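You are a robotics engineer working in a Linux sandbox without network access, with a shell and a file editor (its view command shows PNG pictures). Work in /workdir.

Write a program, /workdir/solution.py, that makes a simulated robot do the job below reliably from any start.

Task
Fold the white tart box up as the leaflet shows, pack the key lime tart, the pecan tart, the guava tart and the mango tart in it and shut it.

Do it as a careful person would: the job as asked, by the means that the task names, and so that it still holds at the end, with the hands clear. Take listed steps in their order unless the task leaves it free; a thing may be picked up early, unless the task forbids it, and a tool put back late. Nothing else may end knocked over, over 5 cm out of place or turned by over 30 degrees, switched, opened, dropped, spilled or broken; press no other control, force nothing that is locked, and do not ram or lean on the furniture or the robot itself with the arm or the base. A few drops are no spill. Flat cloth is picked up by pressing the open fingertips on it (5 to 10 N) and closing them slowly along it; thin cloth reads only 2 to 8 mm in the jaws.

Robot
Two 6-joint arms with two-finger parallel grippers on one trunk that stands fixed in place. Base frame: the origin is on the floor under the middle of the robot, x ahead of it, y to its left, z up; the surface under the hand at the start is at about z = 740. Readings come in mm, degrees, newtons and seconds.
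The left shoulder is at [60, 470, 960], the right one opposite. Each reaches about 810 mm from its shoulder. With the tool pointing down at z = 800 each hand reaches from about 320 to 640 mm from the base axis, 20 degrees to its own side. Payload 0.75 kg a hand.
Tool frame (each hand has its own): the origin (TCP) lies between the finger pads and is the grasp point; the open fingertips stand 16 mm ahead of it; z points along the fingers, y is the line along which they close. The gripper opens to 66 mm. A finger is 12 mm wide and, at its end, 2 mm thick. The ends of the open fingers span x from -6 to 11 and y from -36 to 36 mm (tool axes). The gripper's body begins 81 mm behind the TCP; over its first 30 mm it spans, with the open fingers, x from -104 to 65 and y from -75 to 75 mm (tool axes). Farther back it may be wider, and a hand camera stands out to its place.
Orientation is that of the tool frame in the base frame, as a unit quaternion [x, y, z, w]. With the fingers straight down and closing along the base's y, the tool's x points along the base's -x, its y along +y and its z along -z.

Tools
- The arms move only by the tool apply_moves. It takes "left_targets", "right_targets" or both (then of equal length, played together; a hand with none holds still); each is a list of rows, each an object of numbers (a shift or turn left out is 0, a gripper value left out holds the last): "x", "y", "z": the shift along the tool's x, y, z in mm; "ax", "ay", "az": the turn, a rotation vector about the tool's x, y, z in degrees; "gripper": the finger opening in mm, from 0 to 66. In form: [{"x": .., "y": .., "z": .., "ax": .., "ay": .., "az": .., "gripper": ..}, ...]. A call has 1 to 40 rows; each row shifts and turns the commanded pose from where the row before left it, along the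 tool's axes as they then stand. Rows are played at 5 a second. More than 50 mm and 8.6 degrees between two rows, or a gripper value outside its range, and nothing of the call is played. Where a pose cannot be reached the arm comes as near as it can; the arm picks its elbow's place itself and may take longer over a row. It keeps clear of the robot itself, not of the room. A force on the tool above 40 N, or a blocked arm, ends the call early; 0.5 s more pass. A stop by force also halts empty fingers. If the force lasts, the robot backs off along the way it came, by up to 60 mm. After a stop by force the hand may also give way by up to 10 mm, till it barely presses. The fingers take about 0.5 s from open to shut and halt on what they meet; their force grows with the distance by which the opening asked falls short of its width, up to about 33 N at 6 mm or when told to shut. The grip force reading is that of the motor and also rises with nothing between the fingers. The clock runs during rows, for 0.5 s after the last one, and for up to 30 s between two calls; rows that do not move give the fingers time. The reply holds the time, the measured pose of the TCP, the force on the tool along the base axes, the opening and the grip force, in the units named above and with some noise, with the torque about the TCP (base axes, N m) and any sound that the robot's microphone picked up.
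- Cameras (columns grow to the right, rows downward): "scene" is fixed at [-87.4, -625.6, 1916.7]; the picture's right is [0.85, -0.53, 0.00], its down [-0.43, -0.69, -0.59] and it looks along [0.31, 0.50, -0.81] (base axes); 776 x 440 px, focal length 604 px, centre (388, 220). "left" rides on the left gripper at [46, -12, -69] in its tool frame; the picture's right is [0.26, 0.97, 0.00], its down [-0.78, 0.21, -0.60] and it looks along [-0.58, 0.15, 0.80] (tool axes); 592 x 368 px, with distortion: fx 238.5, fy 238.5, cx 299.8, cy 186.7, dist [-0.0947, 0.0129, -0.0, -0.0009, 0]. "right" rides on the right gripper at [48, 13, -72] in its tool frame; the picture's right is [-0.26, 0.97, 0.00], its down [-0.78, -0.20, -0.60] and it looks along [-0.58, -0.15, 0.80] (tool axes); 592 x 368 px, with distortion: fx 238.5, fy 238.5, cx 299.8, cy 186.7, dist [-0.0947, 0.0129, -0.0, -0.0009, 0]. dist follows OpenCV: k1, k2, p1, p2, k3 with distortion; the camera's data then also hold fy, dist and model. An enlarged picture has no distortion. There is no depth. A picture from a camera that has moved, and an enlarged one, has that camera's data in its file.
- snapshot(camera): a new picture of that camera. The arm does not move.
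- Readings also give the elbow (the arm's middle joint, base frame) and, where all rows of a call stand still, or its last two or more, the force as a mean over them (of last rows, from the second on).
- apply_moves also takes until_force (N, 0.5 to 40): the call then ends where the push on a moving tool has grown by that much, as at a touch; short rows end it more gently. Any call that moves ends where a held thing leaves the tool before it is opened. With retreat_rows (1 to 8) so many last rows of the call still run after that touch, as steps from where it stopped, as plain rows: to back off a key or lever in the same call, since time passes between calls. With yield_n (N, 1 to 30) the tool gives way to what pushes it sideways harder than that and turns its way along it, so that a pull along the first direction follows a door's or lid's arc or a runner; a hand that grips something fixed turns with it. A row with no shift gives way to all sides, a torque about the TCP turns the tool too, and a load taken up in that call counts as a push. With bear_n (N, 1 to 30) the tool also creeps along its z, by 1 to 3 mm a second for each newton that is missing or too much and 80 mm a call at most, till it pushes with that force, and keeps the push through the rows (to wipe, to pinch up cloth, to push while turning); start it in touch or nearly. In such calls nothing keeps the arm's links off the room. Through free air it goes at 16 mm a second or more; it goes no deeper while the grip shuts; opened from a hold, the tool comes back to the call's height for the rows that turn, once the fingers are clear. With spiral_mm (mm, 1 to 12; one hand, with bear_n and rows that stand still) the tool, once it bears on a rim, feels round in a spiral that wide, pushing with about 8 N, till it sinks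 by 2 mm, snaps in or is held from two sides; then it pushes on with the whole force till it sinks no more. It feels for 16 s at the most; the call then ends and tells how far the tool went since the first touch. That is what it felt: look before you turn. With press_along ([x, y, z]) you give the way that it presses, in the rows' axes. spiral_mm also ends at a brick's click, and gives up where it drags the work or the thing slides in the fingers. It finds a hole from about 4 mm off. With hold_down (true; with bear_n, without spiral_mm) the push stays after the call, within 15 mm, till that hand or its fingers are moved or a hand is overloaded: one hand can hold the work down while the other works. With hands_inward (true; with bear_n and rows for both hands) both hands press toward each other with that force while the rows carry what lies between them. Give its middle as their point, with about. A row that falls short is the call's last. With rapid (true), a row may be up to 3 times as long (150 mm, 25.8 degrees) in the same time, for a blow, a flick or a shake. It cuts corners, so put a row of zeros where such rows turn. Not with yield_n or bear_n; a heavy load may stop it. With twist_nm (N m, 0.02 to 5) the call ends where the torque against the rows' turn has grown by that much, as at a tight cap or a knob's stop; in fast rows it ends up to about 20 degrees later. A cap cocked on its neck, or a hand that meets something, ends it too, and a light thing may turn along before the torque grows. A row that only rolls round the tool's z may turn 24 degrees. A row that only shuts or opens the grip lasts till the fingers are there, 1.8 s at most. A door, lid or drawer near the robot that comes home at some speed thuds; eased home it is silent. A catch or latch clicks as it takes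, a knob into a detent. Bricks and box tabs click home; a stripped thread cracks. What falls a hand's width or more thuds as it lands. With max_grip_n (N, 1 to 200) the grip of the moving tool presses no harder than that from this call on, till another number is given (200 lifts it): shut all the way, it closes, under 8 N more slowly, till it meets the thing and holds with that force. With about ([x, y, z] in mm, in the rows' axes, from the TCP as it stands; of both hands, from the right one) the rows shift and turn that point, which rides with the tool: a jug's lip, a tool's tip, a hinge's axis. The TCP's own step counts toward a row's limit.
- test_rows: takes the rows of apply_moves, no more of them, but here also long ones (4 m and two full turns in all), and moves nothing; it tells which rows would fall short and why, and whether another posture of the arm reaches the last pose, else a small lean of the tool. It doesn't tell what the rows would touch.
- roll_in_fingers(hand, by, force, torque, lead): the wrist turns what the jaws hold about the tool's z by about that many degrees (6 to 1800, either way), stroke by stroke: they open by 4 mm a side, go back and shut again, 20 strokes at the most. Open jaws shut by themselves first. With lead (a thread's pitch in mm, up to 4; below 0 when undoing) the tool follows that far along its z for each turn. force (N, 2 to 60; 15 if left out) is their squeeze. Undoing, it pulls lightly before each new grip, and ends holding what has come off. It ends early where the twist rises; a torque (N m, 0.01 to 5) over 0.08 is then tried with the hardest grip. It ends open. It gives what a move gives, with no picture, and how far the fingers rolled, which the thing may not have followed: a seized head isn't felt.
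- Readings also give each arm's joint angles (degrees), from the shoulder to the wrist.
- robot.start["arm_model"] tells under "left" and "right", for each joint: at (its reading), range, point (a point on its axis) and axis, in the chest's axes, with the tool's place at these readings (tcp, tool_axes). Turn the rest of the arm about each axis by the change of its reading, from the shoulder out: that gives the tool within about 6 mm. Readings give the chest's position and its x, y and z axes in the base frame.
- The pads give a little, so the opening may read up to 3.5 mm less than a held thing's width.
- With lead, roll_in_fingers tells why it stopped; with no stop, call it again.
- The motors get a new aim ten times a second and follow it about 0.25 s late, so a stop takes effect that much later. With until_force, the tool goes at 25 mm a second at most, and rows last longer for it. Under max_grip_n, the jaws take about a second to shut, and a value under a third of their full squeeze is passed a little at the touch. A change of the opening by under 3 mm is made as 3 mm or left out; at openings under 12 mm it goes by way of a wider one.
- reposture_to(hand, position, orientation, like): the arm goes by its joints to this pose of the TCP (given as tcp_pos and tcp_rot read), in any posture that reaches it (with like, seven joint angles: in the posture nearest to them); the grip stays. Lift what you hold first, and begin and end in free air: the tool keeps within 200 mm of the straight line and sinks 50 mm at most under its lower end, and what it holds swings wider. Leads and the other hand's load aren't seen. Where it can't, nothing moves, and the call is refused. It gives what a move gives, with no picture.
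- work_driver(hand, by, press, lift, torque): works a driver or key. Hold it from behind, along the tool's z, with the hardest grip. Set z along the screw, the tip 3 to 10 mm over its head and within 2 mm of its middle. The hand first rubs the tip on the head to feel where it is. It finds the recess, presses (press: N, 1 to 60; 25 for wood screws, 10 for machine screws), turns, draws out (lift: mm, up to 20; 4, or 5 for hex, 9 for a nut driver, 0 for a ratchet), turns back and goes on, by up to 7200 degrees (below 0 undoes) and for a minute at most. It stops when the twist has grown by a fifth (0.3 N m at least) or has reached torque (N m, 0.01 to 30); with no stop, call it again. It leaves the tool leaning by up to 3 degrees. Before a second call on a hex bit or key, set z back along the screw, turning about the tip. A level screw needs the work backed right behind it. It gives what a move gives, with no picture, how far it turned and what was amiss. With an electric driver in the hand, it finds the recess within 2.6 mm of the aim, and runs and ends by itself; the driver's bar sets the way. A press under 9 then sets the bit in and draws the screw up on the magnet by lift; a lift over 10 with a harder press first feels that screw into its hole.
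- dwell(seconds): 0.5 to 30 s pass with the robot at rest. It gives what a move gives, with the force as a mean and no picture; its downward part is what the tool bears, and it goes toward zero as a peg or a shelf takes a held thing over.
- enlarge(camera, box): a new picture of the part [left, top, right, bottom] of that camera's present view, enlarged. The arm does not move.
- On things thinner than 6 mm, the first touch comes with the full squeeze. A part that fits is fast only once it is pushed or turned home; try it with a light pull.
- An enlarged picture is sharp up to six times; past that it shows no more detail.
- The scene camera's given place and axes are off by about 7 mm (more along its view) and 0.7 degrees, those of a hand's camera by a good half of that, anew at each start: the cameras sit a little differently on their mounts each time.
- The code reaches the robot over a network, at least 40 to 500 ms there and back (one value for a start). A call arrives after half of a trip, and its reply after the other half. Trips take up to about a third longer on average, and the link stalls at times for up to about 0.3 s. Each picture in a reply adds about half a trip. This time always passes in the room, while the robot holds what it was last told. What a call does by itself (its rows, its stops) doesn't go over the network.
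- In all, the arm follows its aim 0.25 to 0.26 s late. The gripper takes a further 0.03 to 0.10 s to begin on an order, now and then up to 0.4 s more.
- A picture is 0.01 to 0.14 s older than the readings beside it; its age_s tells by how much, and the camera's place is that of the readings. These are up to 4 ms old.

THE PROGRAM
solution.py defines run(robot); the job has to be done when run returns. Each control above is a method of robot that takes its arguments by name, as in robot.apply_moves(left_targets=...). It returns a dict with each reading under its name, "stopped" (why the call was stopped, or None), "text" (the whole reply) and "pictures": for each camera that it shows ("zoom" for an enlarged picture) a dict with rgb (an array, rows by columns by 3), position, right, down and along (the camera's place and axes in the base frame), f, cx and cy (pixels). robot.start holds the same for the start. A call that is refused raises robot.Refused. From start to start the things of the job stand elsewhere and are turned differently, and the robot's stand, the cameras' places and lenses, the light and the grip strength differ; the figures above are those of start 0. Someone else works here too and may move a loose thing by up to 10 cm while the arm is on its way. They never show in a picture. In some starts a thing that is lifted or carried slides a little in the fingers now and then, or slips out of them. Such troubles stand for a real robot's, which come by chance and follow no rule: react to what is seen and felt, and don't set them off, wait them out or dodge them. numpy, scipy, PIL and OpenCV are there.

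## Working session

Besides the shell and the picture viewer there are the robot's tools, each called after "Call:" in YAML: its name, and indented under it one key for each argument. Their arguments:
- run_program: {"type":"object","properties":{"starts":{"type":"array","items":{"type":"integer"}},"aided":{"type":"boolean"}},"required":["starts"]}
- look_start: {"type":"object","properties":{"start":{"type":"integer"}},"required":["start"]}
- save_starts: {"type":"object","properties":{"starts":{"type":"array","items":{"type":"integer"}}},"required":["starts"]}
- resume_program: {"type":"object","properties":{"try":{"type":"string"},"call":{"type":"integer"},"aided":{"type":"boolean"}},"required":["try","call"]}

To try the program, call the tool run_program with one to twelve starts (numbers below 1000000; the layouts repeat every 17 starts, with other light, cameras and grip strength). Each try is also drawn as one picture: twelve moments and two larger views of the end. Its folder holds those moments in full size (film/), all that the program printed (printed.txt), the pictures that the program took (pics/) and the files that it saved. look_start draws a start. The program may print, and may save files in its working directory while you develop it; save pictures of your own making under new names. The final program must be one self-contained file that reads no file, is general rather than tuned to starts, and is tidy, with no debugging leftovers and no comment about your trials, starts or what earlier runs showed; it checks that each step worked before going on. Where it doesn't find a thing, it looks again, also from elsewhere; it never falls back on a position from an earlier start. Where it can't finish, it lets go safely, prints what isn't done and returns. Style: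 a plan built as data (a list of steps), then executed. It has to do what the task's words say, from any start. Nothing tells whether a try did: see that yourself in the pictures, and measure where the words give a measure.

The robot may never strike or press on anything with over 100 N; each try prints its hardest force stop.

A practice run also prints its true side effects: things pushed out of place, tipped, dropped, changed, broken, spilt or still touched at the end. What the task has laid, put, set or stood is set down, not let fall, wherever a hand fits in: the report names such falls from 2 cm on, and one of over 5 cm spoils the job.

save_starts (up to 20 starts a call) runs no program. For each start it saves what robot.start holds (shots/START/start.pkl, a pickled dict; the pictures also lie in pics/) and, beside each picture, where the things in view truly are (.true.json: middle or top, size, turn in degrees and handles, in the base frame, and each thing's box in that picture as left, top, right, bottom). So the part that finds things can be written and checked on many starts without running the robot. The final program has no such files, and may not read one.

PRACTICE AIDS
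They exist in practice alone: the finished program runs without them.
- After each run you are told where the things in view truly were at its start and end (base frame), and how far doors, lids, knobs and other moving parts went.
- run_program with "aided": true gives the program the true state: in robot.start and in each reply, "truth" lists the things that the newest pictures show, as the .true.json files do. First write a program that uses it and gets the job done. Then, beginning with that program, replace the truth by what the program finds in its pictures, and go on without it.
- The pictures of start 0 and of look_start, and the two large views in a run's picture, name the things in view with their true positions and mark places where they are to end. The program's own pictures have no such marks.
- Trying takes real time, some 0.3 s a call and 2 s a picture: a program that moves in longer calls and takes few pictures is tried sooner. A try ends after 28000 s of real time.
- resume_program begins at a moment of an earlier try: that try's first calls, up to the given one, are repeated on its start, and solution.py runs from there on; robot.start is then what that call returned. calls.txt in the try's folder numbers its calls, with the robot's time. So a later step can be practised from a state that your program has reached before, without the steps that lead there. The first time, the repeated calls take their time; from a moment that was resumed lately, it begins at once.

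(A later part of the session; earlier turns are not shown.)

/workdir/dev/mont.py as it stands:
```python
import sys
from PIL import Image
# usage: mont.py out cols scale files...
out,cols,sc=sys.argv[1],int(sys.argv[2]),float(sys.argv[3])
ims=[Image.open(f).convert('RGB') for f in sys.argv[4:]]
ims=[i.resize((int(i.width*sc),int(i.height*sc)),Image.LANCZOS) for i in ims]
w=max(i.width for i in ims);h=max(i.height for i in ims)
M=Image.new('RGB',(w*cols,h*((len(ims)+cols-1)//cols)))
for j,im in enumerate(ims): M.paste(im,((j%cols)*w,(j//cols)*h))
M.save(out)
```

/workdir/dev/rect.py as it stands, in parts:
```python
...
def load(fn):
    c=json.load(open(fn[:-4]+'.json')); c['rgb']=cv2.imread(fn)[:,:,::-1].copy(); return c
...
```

View /workdir/start0/pics/000_scene.png

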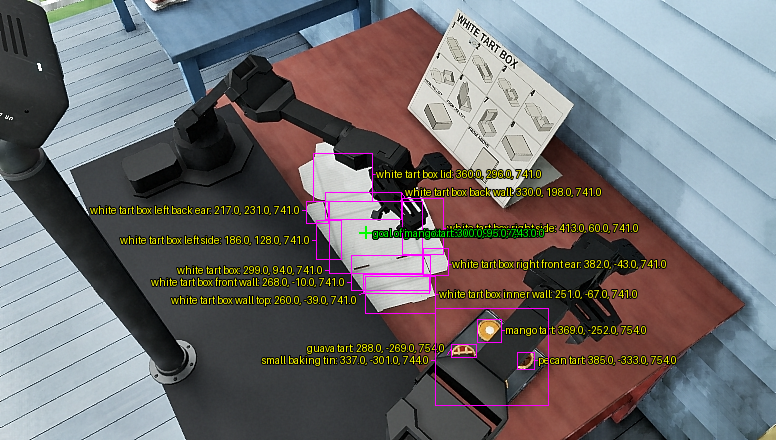

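```bash
cd /workdir; sed -n 290,426p dev/steps.py; cat dev/exp.py; cat dev/last.sh; ls runs | tail -5; ls runs/059*; cat dev/mock.py
```

```text
    d.go(right=[T(tilt)],spin=3)
    swing(d,'left',*arc(-9,265,80,tilt)[:2])
    d.go(left=[arc(-9,265,80,tilt),arc(-7,182,80,tilt)],free=True)
    for k in range(3):
        ks=np.linspace(k,k+1,6)[1:]/3
        d.go(left=[arc(-5+40*v,182+6*v,80-5*v,tilt*(1-v)) for v in ks],right=[T(tilt*(1-v),3+7*v) for v in ks],step=40,spin=8)
    for a,r,l in ((50,189,70),(65,190,65),(80,191,60),(90,192,55),(100,192,50),(106,192,50)): d.go(left=[arc(a,r,l)],step=10)
    d.call('dwell',seconds=4); d.show()
    d.go(left=[arc(a,r,l) for a,r,l in ((80,191,60),(65,195,65),(50,200,70),(40,210,70),(36,275,70))],step=15)
def wing_squeeze(d,s,top=158,t0=55,lam=20,ahead=8):
    d.zoom(Bx(d).P(0,100,60),260); L=Lid(d); L.set(L.a+ahead,L.b); e=s*L.x
    def pose(t,y=246,back=0,r=33):
        half=(180-t)/2; c,n=cs(t+half); mid=e*c+L.n*n; c,n=cs(half)
        m=min(r*c,(33-1.5/c)*c/n); w=2*(m*n/c+1.5/c)
        R=frame(-L.u*cs(lam)[0]+mid*cs(lam)[1],np.cross(-L.u,s*mid))
        return at(L.O+86.8*e+(y-132.9)*L.u+(m-back)*mid,R,(-3 if s>0 else 9,0,0) if False else ((9 if s>0 else -3),0,0),min(w,66))
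    swing(d,'left',*pose(t0,350,70)[:2]); d.go(left=[pose(t0,345,70),pose(t0,246,70)],free=True,quiet=True)
    d.go(left=[pose(t0)],step=10)
    for ts in ((65,75,85,95),(105,115,125,135),(145,top,top,top)): d.go(left=[pose(t) for t in ts],spin=7,step=6)
    d.call('dwell',seconds=4); d.show(['left'])
    d.go(left=[pose(t) for t in (140,120,100,80,70)]+[pose(70,246,50),pose(70,345,50)],spin=7)
def grip(d,h,w,n=4,**kw):
    r=d.call('apply_moves',**{h+'_targets':[{'gripper':float(w)}]*n},**kw)
    if r['stopped']: print('STOP in grip',r['stopped'])
    return r
def wing_squeeze(d,s,last=13,t0=55,lam=20,ahead=8):
    d.zoom(Bx(d).P(0,100,60),260); L=Lid(d); L.set(L.a+ahead,L.b); e=s*L.x
    def pose(t,y=246,back=0,r=33,w=None,f=0):
        half=(180-t)/2; c,n=cs(t+half); mid=e*c+L.n*n; c,n=cs(half)
        m=min(r*c,(33-1.5/c)*c/n); w=w or 2*(m*n/c+1.5/c)
        R=frame(-L.u*cs(lam)[0]+mid*cs(lam)[1],np.cross(-L.u,s*mid))
        return at(L.O+86.8*e+(y-132.9)*L.u+(m-back)*mid,R,((9 if s>0 else -3),0,0),min(w,66),-f*e)
    swing(d,'left',*pose(t0,350,70)[:2]); d.go(left=[pose(t0,345,70),pose(t0,246,70)],free=True,quiet=True)
    d.go(left=[pose(t0)],step=10)
    d.go(left=[pose(t,f=f) for t,f in ((65,1),(80,2),(95,3),(110,4))]+[pose(t,w=38,f=4) for t in (125,140,158)],spin=7,step=6)
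    grip(d,'left',last,20); d.show(['left'])
    grip(d,'left',60)
    d.go(left=[pose(t,w=66) for t in (140,120,100)]+[pose(100,345,10,w=66)],spin=7)
def wing_squeeze(d,s,last=13,lam=20,ahead=8):
    d.zoom(Bx(d).P(0,100,60),260); L=Lid(d); L.set(L.a+ahead,L.b); e=s*L.x
    def pose(w,phi,ra=27,y=246,back=0,f=0):
        c,n=cs(phi); line=e*c+L.n*n; mid=L.n*c-e*n
        R=frame(-L.u*cs(lam)[0]+mid*cs(lam)[1],np.cross(-L.u,s*mid))
        return at(L.O+(86.8-ra)*e-1.5*L.n+(y-132.9)*L.u+line*w/2-back*mid,R,((9 if s>0 else -3),0,0),w,-f*e)
    swing(d,'left',*pose(66,27,27,350,70)[:2]); d.go(left=[pose(66,27,27,345,70),pose(66,27,27,246,70)],free=True,quiet=True)
    d.go(left=[pose(66,27),pose(48,27),pose(48,27)],step=10)
    d.go(left=[pose(44,38,f=2),pose(36,50,f=4),pose(29,62,f=4),pose(26,78,31,f=4)],spin=4,step=4)
    grip(d,'left',last,3); d.show(['left']); grip(d,'left',last,22); d.show(['left'])
    grip(d,'left',60)
    d.go(left=[pose(66,60,20),pose(66,60,20,345)],spin=7,free=True)
def chain(angles,lengths,out=0):
    y,z,a=79.8,1.5,0
    for t,l in zip(angles,lengths): a+=t; c,n=cs(a); y+=l*c; z+=l*n
    return y+out*n,z-out*c,a
def flap_twist(d,top=98,low=30):
    L=Lid(d); b=L.box
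    def pose(a,g,r=27,w=None):
        y,z,t=chain((a,L.b,g),(53.1,153.1,r)); c,n=cs(t)
        return at(b.P(0,y,z),b.R@frame((0,-c,-n),(0,n,-c)),(3,0,0),w)
    swing(d,'left',*pose(L.a,0,90)[:2]); d.go(left=[pose(L.a,0,80,66),pose(L.a,0)],free=True)
    grip(d,'left',0,max_grip_n=200)
    d.go(left=[pose(L.a+(low-L.a)*k,top*k) for k in np.linspace(0,1,16)[1:]],spin=7)
    d.call('dwell',seconds=2); d.show(['left'])
    d.go(left=[pose(low+(L.a-low)*k,top+(55-top)*k) for k in np.linspace(0,1,8)[1:]],spin=7)
    grip(d,'left',50); d.go(left=[pose(L.a,55,90)])
def rim_hold(d,force=15):
    b=Bx(d); R=b.T((0,50),(0,1,0)); P=lambda z,F=None:at(b.P(0,-79,z),R,(3,-2,0),0,F)
    d.go(right=[up(d,'right',75)],quiet=True)
    swing(d,'right',*P(90)[:2]); d.go(right=[P(80),P(65)],free=True,quiet=True)
    d.go(right=[P(56),P(56,(0,0,-force))],step=4)
def shut1(d):
    L=Lid(d); b=L.box
    def pose(a,be,l,lean,out=4):
        y,z,t=chain((a,be),(53.1,l),out); return at(b.P(0,y,z),b.T((0,-lean),(0,1,0)),(3,0,0),0)
    swing(d,'left',*pose(L.a-12,L.b,240,75)[:2]); d.go(left=[pose(L.a-12,L.b,230,75),pose(L.a-12,L.b,110,75)],free=True)
    for ws in (((L.a,L.b+3,110,75),(60,14,112,70),(75,16,113,65),(90,18,115,55)),((90,30,117,45),(90,42,119,38)),((90,54,121,30),(90,65,123,25))):
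        d.go(left=[pose(*w) for w in ws],step=10)
    d.call('dwell',seconds=3); d.show()
def shut2(d):
    b=Bx(d)
    def F(de,g,r=28,lean=45,out=3,f=None):
        y,z,t=chain((88,92-de,g),(53.1,153.1,r),out); return at(b.P(0,y,z),b.T((0,lean),(0,1,0)),(3,0,0),0,f)
    d.go(right=[(b.P(0,-82,62),None),(b.P(0,-140,75),None),(b.P(0,-140,130),None),F(25,57,out=20)],free=True)
    d.go(right=[F(25,57),F(23,68)],step=4)
    R=b.T((0,-45),(0,1,0)); B=lambda y,z,f=None:at(b.P(0,y,z),R,(3,0,0),0,f)
    d.go(left=[up(d,'left',25),B(125,100),B(105,42)],free=True)
    d.go(left=[B(85,42)],step=5)
    for ws in (((24,80),(24,92)),((23,103),(21,110)),((17,110),(13,107))): d.go(right=[F(*w,lean=55,f=b.V(0,4,0)) for w in ws],left=[B(85,42,b.V(0,-4,0))],step=4)
    d.zoom(b.P(0,0,40),200)
    d.go(right=[F(13,95,lean=55),F(13,95,lean=55,out=25)],left=[B(85,42)],step=5)
    d.zoom(b.P(0,0,40),200); d.show()
    T=lambda z,f=None:at(b.P(0,-62,z),b.T((0,15),(0,1,0)),(3,0,0),0,f)
    d.go(right=[(b.P(0,-100,115),None),T(110),T(90)],free=True)
    d.go(right=[T(57),T(57,(0,0,-8))],step=5); d.call('dwell',seconds=4); d.show()
    d.go(right=[T(57),T(130)],left=[B(85,42),B(130,70)],step=8)
    d.call('dwell',seconds=10); d.show()
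    d.zoom(b.P(0,0,40),200); d.show()
def shut1(d):
    L=Lid(d); b=L.box
    def pose(a,be,l,lean,out=4):
        y,z,t=chain((a,be),(53.1,l),out); return at(b.P(0,y,z),b.T((0,-lean),(0,1,0)),(3,0,0),0)
    swing(d,'left',*pose(L.a-12,L.b,240,75)[:2]); d.go(left=[pose(L.a-12,L.b,230,75),pose(L.a-12,L.b,85,75)],free=True,quiet=True)
    for ws in (((L.a,L.b+3,85,75),(60,12,87,70),(75,14,88,65),(90,18,90,55),(90,30,92,50),(90,42,94,45)),((90,54,95,42),(90,65,96,40))):
        d.go(left=[pose(*w) for w in ws],step=10)
    d.call('dwell',seconds=3)
def shut2(d):
    b=Bx(d)
    def F(de,g,w,lean,r=26,out=2,f=None):
        y,z,t=chain((89,91-de,g),(53.1,153.1,r),out); return at(b.P(0,y,z),b.T((0,lean),(0,1,0)),(3,-w/2,0),w,f)
    d.go(right=[(b.P(0,-82,62),None),(b.P(0,-140,75),None),(b.P(0,-140,135),b.T((0,35),(0,1,0)),50),F(25,57,50,25,out=22)],free=True,quiet=True)
    d.go(right=[F(25,57,50,25),F(23,66,45,25)],step=4)
    R=b.T((0,-45),(0,1,0)); B=lambda y,z,f=None:at(b.P(0,y,z),R,(3,0,0),0,f)
    d.go(left=[up(d,'left',25),B(115,100),B(100,42)],free=True)
    d.go(left=[B(85,42)],step=5,quiet=True)
    for ws in (((23,80,41,27),(23,92,38,29)),((23,103,35,31),(21,110,35,32)),((17,110,35,34),(13,107,35,35))): d.go(right=[F(*w,f=b.V(0,4,0)) for w in ws],left=[B(85,42,b.V(0,-3,0))],step=4)
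    d.zoom(b.P(0,0,40),200)
    def T(de,w,lean,f=None,out=2):
        y,z,t=chain((89,91-de),(53.1,128),out); return at(b.P(0,y,z),b.T((0,lean),(0,1,0)),(3,w/2,0),w,f)
    d.go(right=[T(12,45,22),T(11,60,8),T(10,66,0)],left=[B(85,42)],step=5)
    d.go(right=[T(0,66,0),T(0,66,0,(0,0,-8))],step=4); d.call('dwell',seconds=4); d.show()
    d.go(right=[T(0,66,0),T(0,66,0,None,70)],left=[B(85,42),B(130,70)],step=8)
    d.call('dwell',seconds=10); d.show()
    d.zoom(b.P(0,0,40),200); d.show()
def pack(d,name,x,y,force=3.5,lean=14,az=0):
    b=Bx(d); t=np.array(d.T[name]['centre'],float); t[2]=744
    R=b.T((0,lean),(-1,0,0)); Q=rot(Z,az)@R
    P=lambda p,z,R,g=None:at(np.array(p)+[0,0,z],R,(2,0,-10),g)
    swing(d,'right',*P(t,100,Q)[:2]); d.go(right=[P(t,90,Q,66)],free=True,quiet=True); d.call('snapshot',camera='right')
    d.go(right=[P(t,42,Q)],free=True,quiet=True); d.settle('right',quiet=True)
    d.go(right=[P(t,17,Q)],step=10); d.settle('right')
    r=grip(d,'right',0,1,max_grip_n=force); print([l for l in r['text'].split('\n') if l.startswith(('right_w','right_grip'))])
    r=grip(d,'right',0,4); print([l for l in r['text'].split('\n') if l.startswith(('right_w','right_grip'))],d.T[name])
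    g=b.P(x,y,3)
    d.go(right=[P(t,50,Q),P(b.P(x,-130,3),55,R),P(b.P(x,-130,3),85,R),P(g,85,R),P(g,45,R)],free=True); d.call('snapshot',camera='right'); d.settle('right'); print(d.T[name])
    d.go(right=[P(g,17,R)],step=8); print(d.T[name])
    grip(d,'right',58,4); d.go(right=[P(g,17,R),(P(g,17,R)[0]-80*R[:,2],R)],step=15); d.relax('right'); d.call('snapshot',camera='right')
    print(name,d.tobox(np.array(d.T[name]['centre'])),d.T[name]['tilt'])
def run(robot):
    d=rig(robot,13,('058',192)); d.mute=('side','ear','wall','wing','flap','lid')
    for n,x,y in (('mango tart',34,30),('pecan tart',-34,30),('guava tart',34,-30),('key lime tart',-34,-30)): pack(d,n,x,y)
    d.go(right=[up(d,'right',80)]); d.zoom(Bx(d).P(0,0,20),170)
#!/bin/bash
rm -f /tmp/a.png; cd /workdir; d=$(ls -d runs/* | tail -1); echo $d; [ -n "$3" ] && cat $d/printed.txt | cut -c1-260
f=$(ls $d/pics/*.png | grep -v /000_ | tail -${1:-6}); [ -n "$f" ] && python3 dev/mont.py /tmp/a.png ${4:-2} ${2:-0.7} $f; echo $f | sed "s#$d/pics/##g"
056_start13
057_start13
058_start13
059_start13
060_start13
calls.txt
film
film.png
pics
printed.txt
solution.py
states.pkl
import sys,pickle,json,os,re,runpy,glob
import numpy as np
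os.makedirs('/tmp/mock',exist_ok=True); os.chdir('/tmp/mock')
src=open('/workdir/solution.py').read()
G=runpy.run_path('/workdir/solution.py')
m=re.search(r'rig\(robot,(\d+)(?:,\((\S+),(\d+)\))?\)',src.split('def run')[-1]); st=int(m.group(1))
class Mock:
    class Refused(Exception): pass
    def __init__(s):
        s.start=pickle.load(open(f'/workdir/shots/{st}/start.pkl','rb')); T={}
        for c in ('scene','left','right'):
            for t in json.load(open(f'/workdir/shots/{st}/pics/000_{c}.true.json'))['things']: T[t['name']]=t
        s.start['truth']=list(T.values()); s.arm={h:G['Arm'](h,s.start) for h in G['SIDES']}; s.t=0
        if m.group(2):
            a,T=pickle.loads(pickle.load(open(glob.glob(f'/workdir/runs/{eval(m.group(2))}_*/states.pkl')[0],'rb'))[int(m.group(3))])
            for h in s.arm: s.arm[h].__dict__.update(a[h])
            s.start=s.reply()
    def reply(s):
        r=dict(stopped=None,text='',time=round(s.t,1),pictures={})
        for h,a in s.arm.items():
            p,R=G['forward'](h,a.q); r[h+'_tcp_pos']=p; r[h+'_tcp_rot']=G['Rotation'].from_matrix(R).as_quat(); r[h+'_joint angles']=np.insert(a.q,2,0); r[h+'_width']=a.grip; r[h+'_force']=[0,0,0]; r[h+'_moment']=[0,0,0]
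        return r
    def apply_moves(s,left_targets=None,right_targets=None,**kw):
        for h,rows in (('left',left_targets),('right',right_targets)):
            a=s.arm[h]
            for r in rows or []:
                d=np.array([r.get(k,0) for k in 'xyz']); v=np.array([r.get(k,0) for k in('ax','ay','az')])
                assert np.linalg.norm(d)<=50 and np.linalg.norm(v)<=8.6,(h,d,v)
                a.aim=(a.aim[0]+a.aim[1]@d,a.aim[1]@G['turn'](v)); a.grip=r.get('gripper',a.grip)
                c=G['inverse'](h,*a.aim,a.q); assert c is not None,(h,'aim out of reach',a.aim[0])
                a.q=np.clip(a.q,c-G['lead'](h,c,np.ones(6)),c-G['lead'](h,c,-np.ones(6)))
        s.t+=0.2*len(left_targets or right_targets)+0.8
        return s.reply()
    def __getattr__(s,n): return lambda **kw: s.reply()
import io,contextlib
b=io.StringIO(); R=Mock()
with contextlib.redirect_stdout(b if len(sys.argv)<2 else sys.stdout): G['run'](R)
print('\n'.join(l for l in b.getvalue().split('\n') if l.startswith('WARN')))
print('mock ok',round(R.t),'s')
```

```bash
cd /workdir; python3 -c "
import pickle
L=pickle.load(open('dev/layouts.pkl','rb'))
for k in sorted(L) if isinstance(L,dict) else range(len(L)):
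    print(k,{n:{a:round(float(b)) for a,b in v.items() if isinstance(b,(int,float))} for n,v in L[k].items()})
"; python3 -c "
import json
T=json.load(open('/workdir/shots/11/pics/000_scene.true.json'))
print(T.keys())
for t in T['things']:
    if 'box' not in t['name'] or t['name']=='white tart box' or 'inside' in t['name']: print(t)
"
```

```text
0 {'box': {'x': 300, 'y': 95, 'yaw': -17}, 'leaflet': {'x': 612, 'y': 213, 'yaw': 0}, 'tin': {'x': 337, 'y': -301, 'yaw': 12}}
1 {'box': {'x': 334, 'y': 129, 'yaw': -12}, 'leaflet': {'x': 611, 'y': 46, 'yaw': -5}, 'tin': {'x': 470, 'y': -213, 'yaw': -94}}
2 {'box': {'x': 295, 'y': 150, 'yaw': 10}, 'leaflet': {'x': 611, 'y': 114, 'yaw': -11}, 'tin': {'x': 439, 'y': -277, 'yaw': 34}}
3 {'box': {'x': 311, 'y': 53, 'yaw': 20}, 'leaflet': {'x': 539, 'y': 58, 'yaw': -9}, 'tin': {'x': 345, 'y': -303, 'yaw': 90}}
4 {'box': {'x': 425, 'y': 147, 'yaw': -8}, 'leaflet': {'x': 689, 'y': 235, 'yaw': 12}, 'tin': {'x': 410, 'y': -357, 'yaw': 149}}
5 {'box': {'x': 361, 'y': 249, 'yaw': 9}, 'leaflet': {'x': 606, 'y': 261, 'yaw': 4}, 'tin': {'x': 374, 'y': -107, 'yaw': -137}}
6 {'box': {'x': 417, 'y': 78, 'yaw': 1}, 'leaflet': {'x': 637, 'y': 277, 'yaw': 10}, 'tin': {'x': 476, 'y': -229, 'yaw': 166}}
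7 {'box': {'x': 312, 'y': 231, 'yaw': 13}, 'leaflet': {'x': 625, 'y': 344, 'yaw': 3}, 'tin': {'x': 394, 'y': -147, 'yaw': 96}}
8 {'box': {'x': 410, 'y': 142, 'yaw': -167}, 'leaflet': {'x': 671, 'y': 20, 'yaw': -3}, 'tin': {'x': 505, 'y': -332, 'yaw': 82}}
9 {'box': {'x': 428, 'y': 93, 'yaw': 15}, 'leaflet': {'x': 626, 'y': 59, 'yaw': -7}, 'tin': {'x': 454, 'y': -327, 'yaw': 30}}
10 {'box': {'x': 303, 'y': 132, 'yaw': -21}, 'leaflet': {'x': 598, 'y': 140, 'yaw': 3}, 'tin': {'x': 453, 'y': -293, 'yaw': 97}}
11 {'box': {'x': 302, 'y': 157, 'yaw': -10}, 'leaflet': {'x': 519, 'y': 208, 'yaw': -12}, 'tin': {'x': 464, 'y': -158, 'yaw': -62}}
12 {'box': {'x': 319, 'y': 137, 'yaw': 11}, 'leaflet': {'x': 626, 'y': 281, 'yaw': -9}, 'tin': {'x': 450, 'y': -280, 'yaw': 0}}
13 {'box': {'x': 410, 'y': 74, 'yaw': -7}, 'leaflet': {'x': 690, 'y': 235, 'yaw': -5}, 'tin': {'x': 490, 'y': -218, 'yaw': 113}}
14 {'box': {'x': 502, 'y': 266, 'yaw': 3}, 'leaflet': {'x': 683, 'y': 332, 'yaw': -6}, 'tin': {'x': 363, 'y': -33, 'yaw': -111}}
15 {'box': {'x': 333, 'y': 290, 'yaw': -155}, 'leaflet': {'x': 544, 'y': 323, 'yaw': 17}, 'tin': {'x': 351, 'y': -193, 'yaw': 126}}
16 {'box': {'x': 416, 'y': 367, 'yaw': 17}, 'leaflet': {'x': 646, 'y': 245, 'yaw': -3}, 'tin': {'x': 427, 'y': -82, 'yaw': -61}}
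dict_keys(['time_s', 'things'])
{'name': 'white tart box', 'centre': [301.0, 155.0, 741.0], 'size': [183.0, 163.0, 3.0], 'yaw': -10.0, 'tilt': 0, 'foot_top_z': [740.0, 743.0], 'box': [338, 223, 448, 283]}
{'name': 'key lime tart', 'centre': [408.0, -141.0, 754.0], 'size': [51.0, 50.0, 20.0], 'yaw': -62.0, 'tilt': 0, 'foot_top_z': [744.0, 764.0], 'box': [346, 171, 367, 185]}
{'name': 'white tart box inside', 'top': [302.0, 157.0, 743.0], 'size': [156.0, 126.0], 'yaw': -10.0}
{'name': 'pecan tart', 'centre': [447.0, -213.0, 754.0], 'size': [51.0, 50.0, 20.0], 'yaw': -37.0, 'tilt': 0, 'foot_top_z': [744.0, 764.0], 'box': [334, 159, 355, 172]}
{'name': 'guava tart', 'centre': [481.0, -102.0, 754.0], 'size': [51.0, 50.0, 20.0], 'yaw': -12.0, 'tilt': 0, 'foot_top_z': [744.0, 764.0], 'box': [314, 176, 336, 191]}
{'name': 'mango tart', 'centre': [519.0, -175.0, 754.0], 'size': [51.0, 50.0, 20.0], 'yaw': 13.0, 'tilt': 0, 'foot_top_z': [744.0, 764.0], 'box': [304, 164, 324, 177]}
{'name': 'small baking tin', 'centre': [464.0, -158.0, 744.0], 'size': [170.0, 170.0, 8.0], 'yaw': -62.0, 'tilt': 0, 'foot_top_z': [740.0, 748.0], 'box': [296, 159, 379, 199]}
```

```bash
cd /workdir; grep -l -i "drag" runs/*/solution.py | head -20; grep -n -A12 "def drag" dev/steps.py | head -40; f=$(grep -l -i "def drag" runs/*/solution.py | head -1); echo $f; [ -n "$f" ] && grep -n -A14 "def drag" $f; for r in 00{3,4,5,6,7,8,9} 01{0,1,2}; do echo "== $r"; sed -n '/^def run/,$p' runs/${r}_*/solution.py | head -8 | cut -c1-200; done
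```

```text
== 003
def run(robot):
    print(os.getcwd(), os.path.exists('/workdir/dev/lib0.py'), type(robot), [a for a in dir(robot)])
    d=Dev(robot)
    t=time.time()
    r=d.go(left=[([400,150,900],DOWN)],right=[([400,-150,900],DOWN)])
    print(time.time()-t); print(r['text']); print(r.keys(), type(r['pictures']), r['pictures'].keys())
    for k in range(3):
        t=time.time()
== 004
def run(robot):
    d=Dev(robot)
    d.go(left=[([250,450,1050],DOWN)],right=[([250,-450,1050],DOWN)])
    for box in ([170,185,350,290],[300,200,480,305],[200,260,380,365],[300,280,480,380]):
        robot.enlarge(camera='scene',box=box)
    Rl=rot([0,1,0],25)@DOWN
    for p in ([400,200,930],[400,30,930],[400,330,880]):
        d.go(left=[(p,Rl)])
== 005
def run(robot):
    d=Dev(robot)
    rng=np.random.default_rng(1); log=[]
    def rec(tag):
        log.append((tag,dict(d.cmd),{k:v for k,v in d.last.items() if k not in('pictures','truth')}))
    for k in range(14):
        P={}
        for h,sg in (('left',1),('right',-1)):
== 006
def run(robot):
    d=rig(robot,13); B=d.B
    RL=d.tool((5,-25),(0,1,0)); RR=d.tool((15,20),(1,0,0))
    d.go(left=[(B(0,60,150),RL,0),(B(0,40,30),RL,0)],right=[(B(-60,-100,200),RR,66),(B(-125,-45,60),RR)],free=True)
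    d.go(left=[(B(0,40,12),RL,0)],free=True,step=10)
    d.call('snapshot',camera='right')
    for z in (6,3,0,-3,-6,-9): d.go(left=[(B(0,40,z),RL)],step=5)
    d.zoom(B(-60,0,30),150)
== 007
def run(robot):
    d=rig(robot,13); B=d.B
    RL=d.tool((5,-25),(0,1,0)); RR=d.tool((15,20),(-1,0,0))
    d.go(left=[(B(0,60,150),RL,0),(B(0,40,30),RL,0)],right=[(B(-60,-100,200),RR,66),(B(-125,-45,60),RR)],free=True)
    d.go(left=[(B(0,40,12),RL,0)],free=True,step=10)
    d.call('snapshot',camera='right')
    for z in (6,3,0,-3,-6,-9): d.go(left=[(B(0,40,z),RL)],step=5)
    d.zoom(B(-60,0,30),150)
== 008
def run(robot):
    d=rig(robot,13); log=[]
    def rec(k):
        r=d.call('dwell',seconds=0.6)
        log.append((k,{h:(a.aim,a.q_read,a.q,a.force,r[h+'_moment']) for h,a in d.arm.items()}))
    for k,(lean,y,pl,pr) in enumerate([((0,0),(0,1,0),(380,560),(330,-400)),((25,-25),(1,0,0),(560,560),(480,-420)),((-10,-35),(0,1,0),(420,540),(350,-400)),((35,0),(1,0,0),(620,600),(580,-450))]):
        z=np.r_[np.sin(np.radians(lean)),0]; z[2]=-np.sqrt(1-z@z)
        RL=frame(z,np.array(y,float)); RR=MIRROR@RL@MIRROR
== 009
def run(robot):
    d=rig(robot,13); B=d.B
    RL=d.tool((5,-25),(0,1,0)); RR=d.tool((15,20),(-1,0,0)); c=(6,33,0)
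    d.go(left=[(B(0,60,150),RL,0),(B(10,50,30),RL,0)],right=[(B(-60,-100,200),RR,66),at(B(-154,-45,40),RR,c)],free=True,quiet=True)
    d.go(left=[(B(10,50,12),RL,0)],right=[at(B(-154,-45,12),RR,c)],free=True,step=10)
    d.go(left=[(B(10,50,4),RL,0),(None,None,0,(0,0,-8))],right=[at(B(-154,-45,0),RR,c),at(B(-154,-45,0),RR,c,None,(0,0,-2))],step=4)
    d.call('snapshot',camera='right')
    d.go(right=[at(B(-144,-45,0),RR,c,None,(0,0,-1)),at(B(-143,-45,0),RR,c,None,(3,0,0))],step=3)
== 010
def run(robot):
    d=rig(robot,13); B=d.B; log=[]; rng=np.random.default_rng(3)
    park={'left':((300,400,1000),DOWN),'right':((300,-400,1000),DOWN)}
    d.go(left=[park['left']],right=[park['right']],quiet=True,free=True,step=40,spin=7)
    for h,sg in (('left',1),('right',-1)):
        a=d.arm[h]; k=0
        while k<22:
            p=B(rng.uniform(-60,80),rng.uniform(-100,200),rng.uniform(50,170))
== 011
def run(robot):
    d=rig(robot,13); B=d.B; F=(0,0,-6)
    RL=d.tool((0,0),(0,1,0))
    d.go(left=[(B(0,80,150),RL,66),(B(0,80,15),RL)],right=[((380,-200,950),DOWN,66)],free=True)
    d.go(left=[(B(0,80,3),RL),(None,None,None,F)],step=5)
    d.go(left=[((360,190,743),DOWN,None,F)],step=8,spin=2)
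    d.go(left=[((360,190,790),DOWN)],step=15)
    d.call('snapshot',camera='scene')
== 012
def run(robot):
    d=rig(robot,13,('011',5)); B=d.B
    def pose(a,w,x=84.,z=3.,F=None,g=None):
        R=d.tool((a,0),(1,0,0)); return at(B(x,10,z),R,(0,-w/2,0),g,F)
    d.go(left=[(B(100,60,80),d.tool((0,0),(1,1,0))),pose(-3,62,z=25,g=62)],free=True)
    d.go(left=[pose(-3,62,z=10)],free=True,step=8)
    d.go(left=[pose(-3,62,z=3),pose(-3,62,z=3,F=(0,0,-4))],step=3)
    d.call('snapshot',camera='left')
```

```bash
cd /workdir; python3 - <<'E'
import cv2,numpy as np
ims=[cv2.imread(f'shots/{s}/pics/000_scene.png') for s in (11,15,8,16)]
cv2.imwrite('/tmp/a.png',np.vstack([np.hstack(ims[:2]),np.hstack(ims[2:])]))
E
```

```text
(no output)
```

View /tmp/a.png

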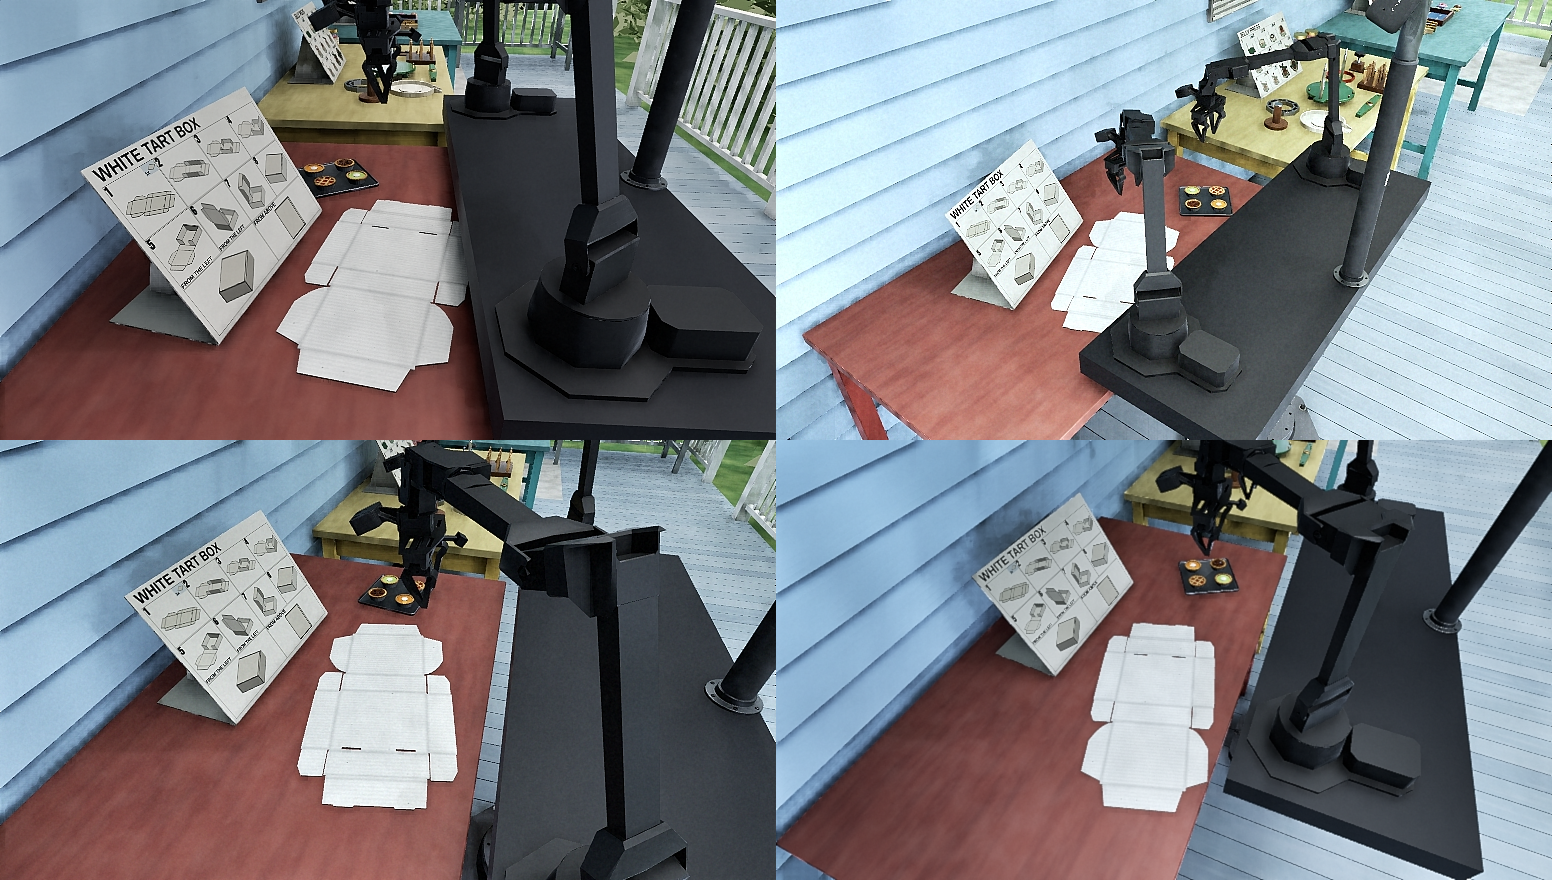

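```bash
cd /workdir; ls /tmp/*.py; cat /tmp/t1.py; cat runs/011*/printed.txt | head; python3 - <<'E'
import json
for s in range(17):
    T=json.load(open(f'/workdir/shots/{s}/pics/000_scene.true.json'))['things']
    print(s,[t['foot_top_z'] for t in T if t['name']=='white tart box'],end=' ')
E
```

```text
/tmp/e.py
/tmp/q.py
/tmp/t.py
/tmp/t1.py
/tmp/t2.py
/tmp/t3.py
exec(open('/workdir/dev/env.py').read())
L={}
for s in range(17):
    t=time.time(); pic=pickle.load(open(f'/workdir/shots/{s}/start.pkl','rb'))['pictures']['scene']; v=View(pic,Fixed(pic),None,[PLATE]); T=truths(s)
    b=search(BOX,[v],dict(x=380,y=200,yaw=0),(170,260),12,np.r_[-30:31:4,150:211:4]); f=refine(BOX,[v],b,dict(x=10,y=10,yaw=4)); t1=time.time()-t
    l=search(LEAFLET,[v],dict(x=600,y=200,yaw=0),(170,300),12,np.r_[-36:37:3]); g=refine(LEAFLET,[v],l,dict(x=10,y=10,yaw=4))
    i=T['inside']; e=np.array(i['top'][:2])-spot(f.state); st=dict(x=g.state['x']+e[0],y=g.state['y']+e[1],yaw=g.state['yaw'])
    tin=T.get('small baking tin',dict(centre=[450,-280],yaw=0))
    L[s]=dict(box=dict(x=i['top'][0],y=i['top'][1],yaw=i['yaw']),leaflet=st,tin=dict(x=tin['centre'][0],y=tin['centre'][1],yaw=tin['yaw']))
    R,o=placed(st); print(s,fmt(f.state),f'{f.share:.2f}',e,f'{t1:.1f}s | leaflet',fmt(st),f'{g.share:.2f}',(o-212*R[:,1])[:2],(o+212*R[:,1])[:2])
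pickle.dump(L,open('/workdir/dev/layouts.pkl','wb'))
#1 t=3.9 L [-1.1 80.2 16.7] e=[-1.3  0.6  1.7] F=[-0.2 -0.5  1.6] w=65.9 R [   5.5 -275.2  210.6] e=[0.2 0.3 0.6] F=[-4.9 -5.1 -1.1] w=65.9
       box [410.0, 72.0, 741.0] -7.0 tilt 0 
#2 t=5.6 L [-3.4 82.1  2.9] e=[-2.1  1.5 -0.1] F=[-7.4  6.6 16.3] w=65.7
       box [411.0, 71.0, 741.0] -7.0 tilt 0 
#3 t=8.3 L [-23.4  92.1   2.5] e=[ 3.6 -2.7 -0.5] F=[ 7.9 -6.3  1. ] w=65.8
       box [378.0, 92.0, 742.0] -5.0 tilt 0 
#4 t=9.9 L [-27.8  92.7  47.9] e=[-0.9 -1.4 -2.1] F=[-0.7  1.7 -4.1] w=65.9
       box [378.0, 92.0, 742.0] -5.0 tilt 0 
#6 t=15.7 L [120.5  39.6  32.6] e=[-0.6  0.1 -1.2] F=[-11.7   7.5   0.9] w=65.9 R [ 21.1 -30.8  18.4] e=[ 1.  -0.9 -1.6] F=[-4.7 -8.1  1.5] w=65.9
       box [378.0, 92.0, 742.0] -5.0 tilt 0 
0 [[740.0, 743.0]] 1 [[740.0, 743.0]] 2 [[740.0, 743.0]] 3 [[740.0, 743.0]] 4 [[740.0, 743.0]] 5 [[740.0, 743.0]] 6 [[740.0, 743.0]] 7 [[740.0, 743.0]] 8 [[740.0, 743.0]] 9 [[740.0, 743.0]] 10 [[740.0, 743.0]] 11 [[740.0, 743.0]] 12 [[740.0, 743.0]] 13 [[740.0, 743.0]] 14 [[740.0, 743.0]] 15 [[740.0, 743.0]] 16 [[740.0, 743.0]] 
```

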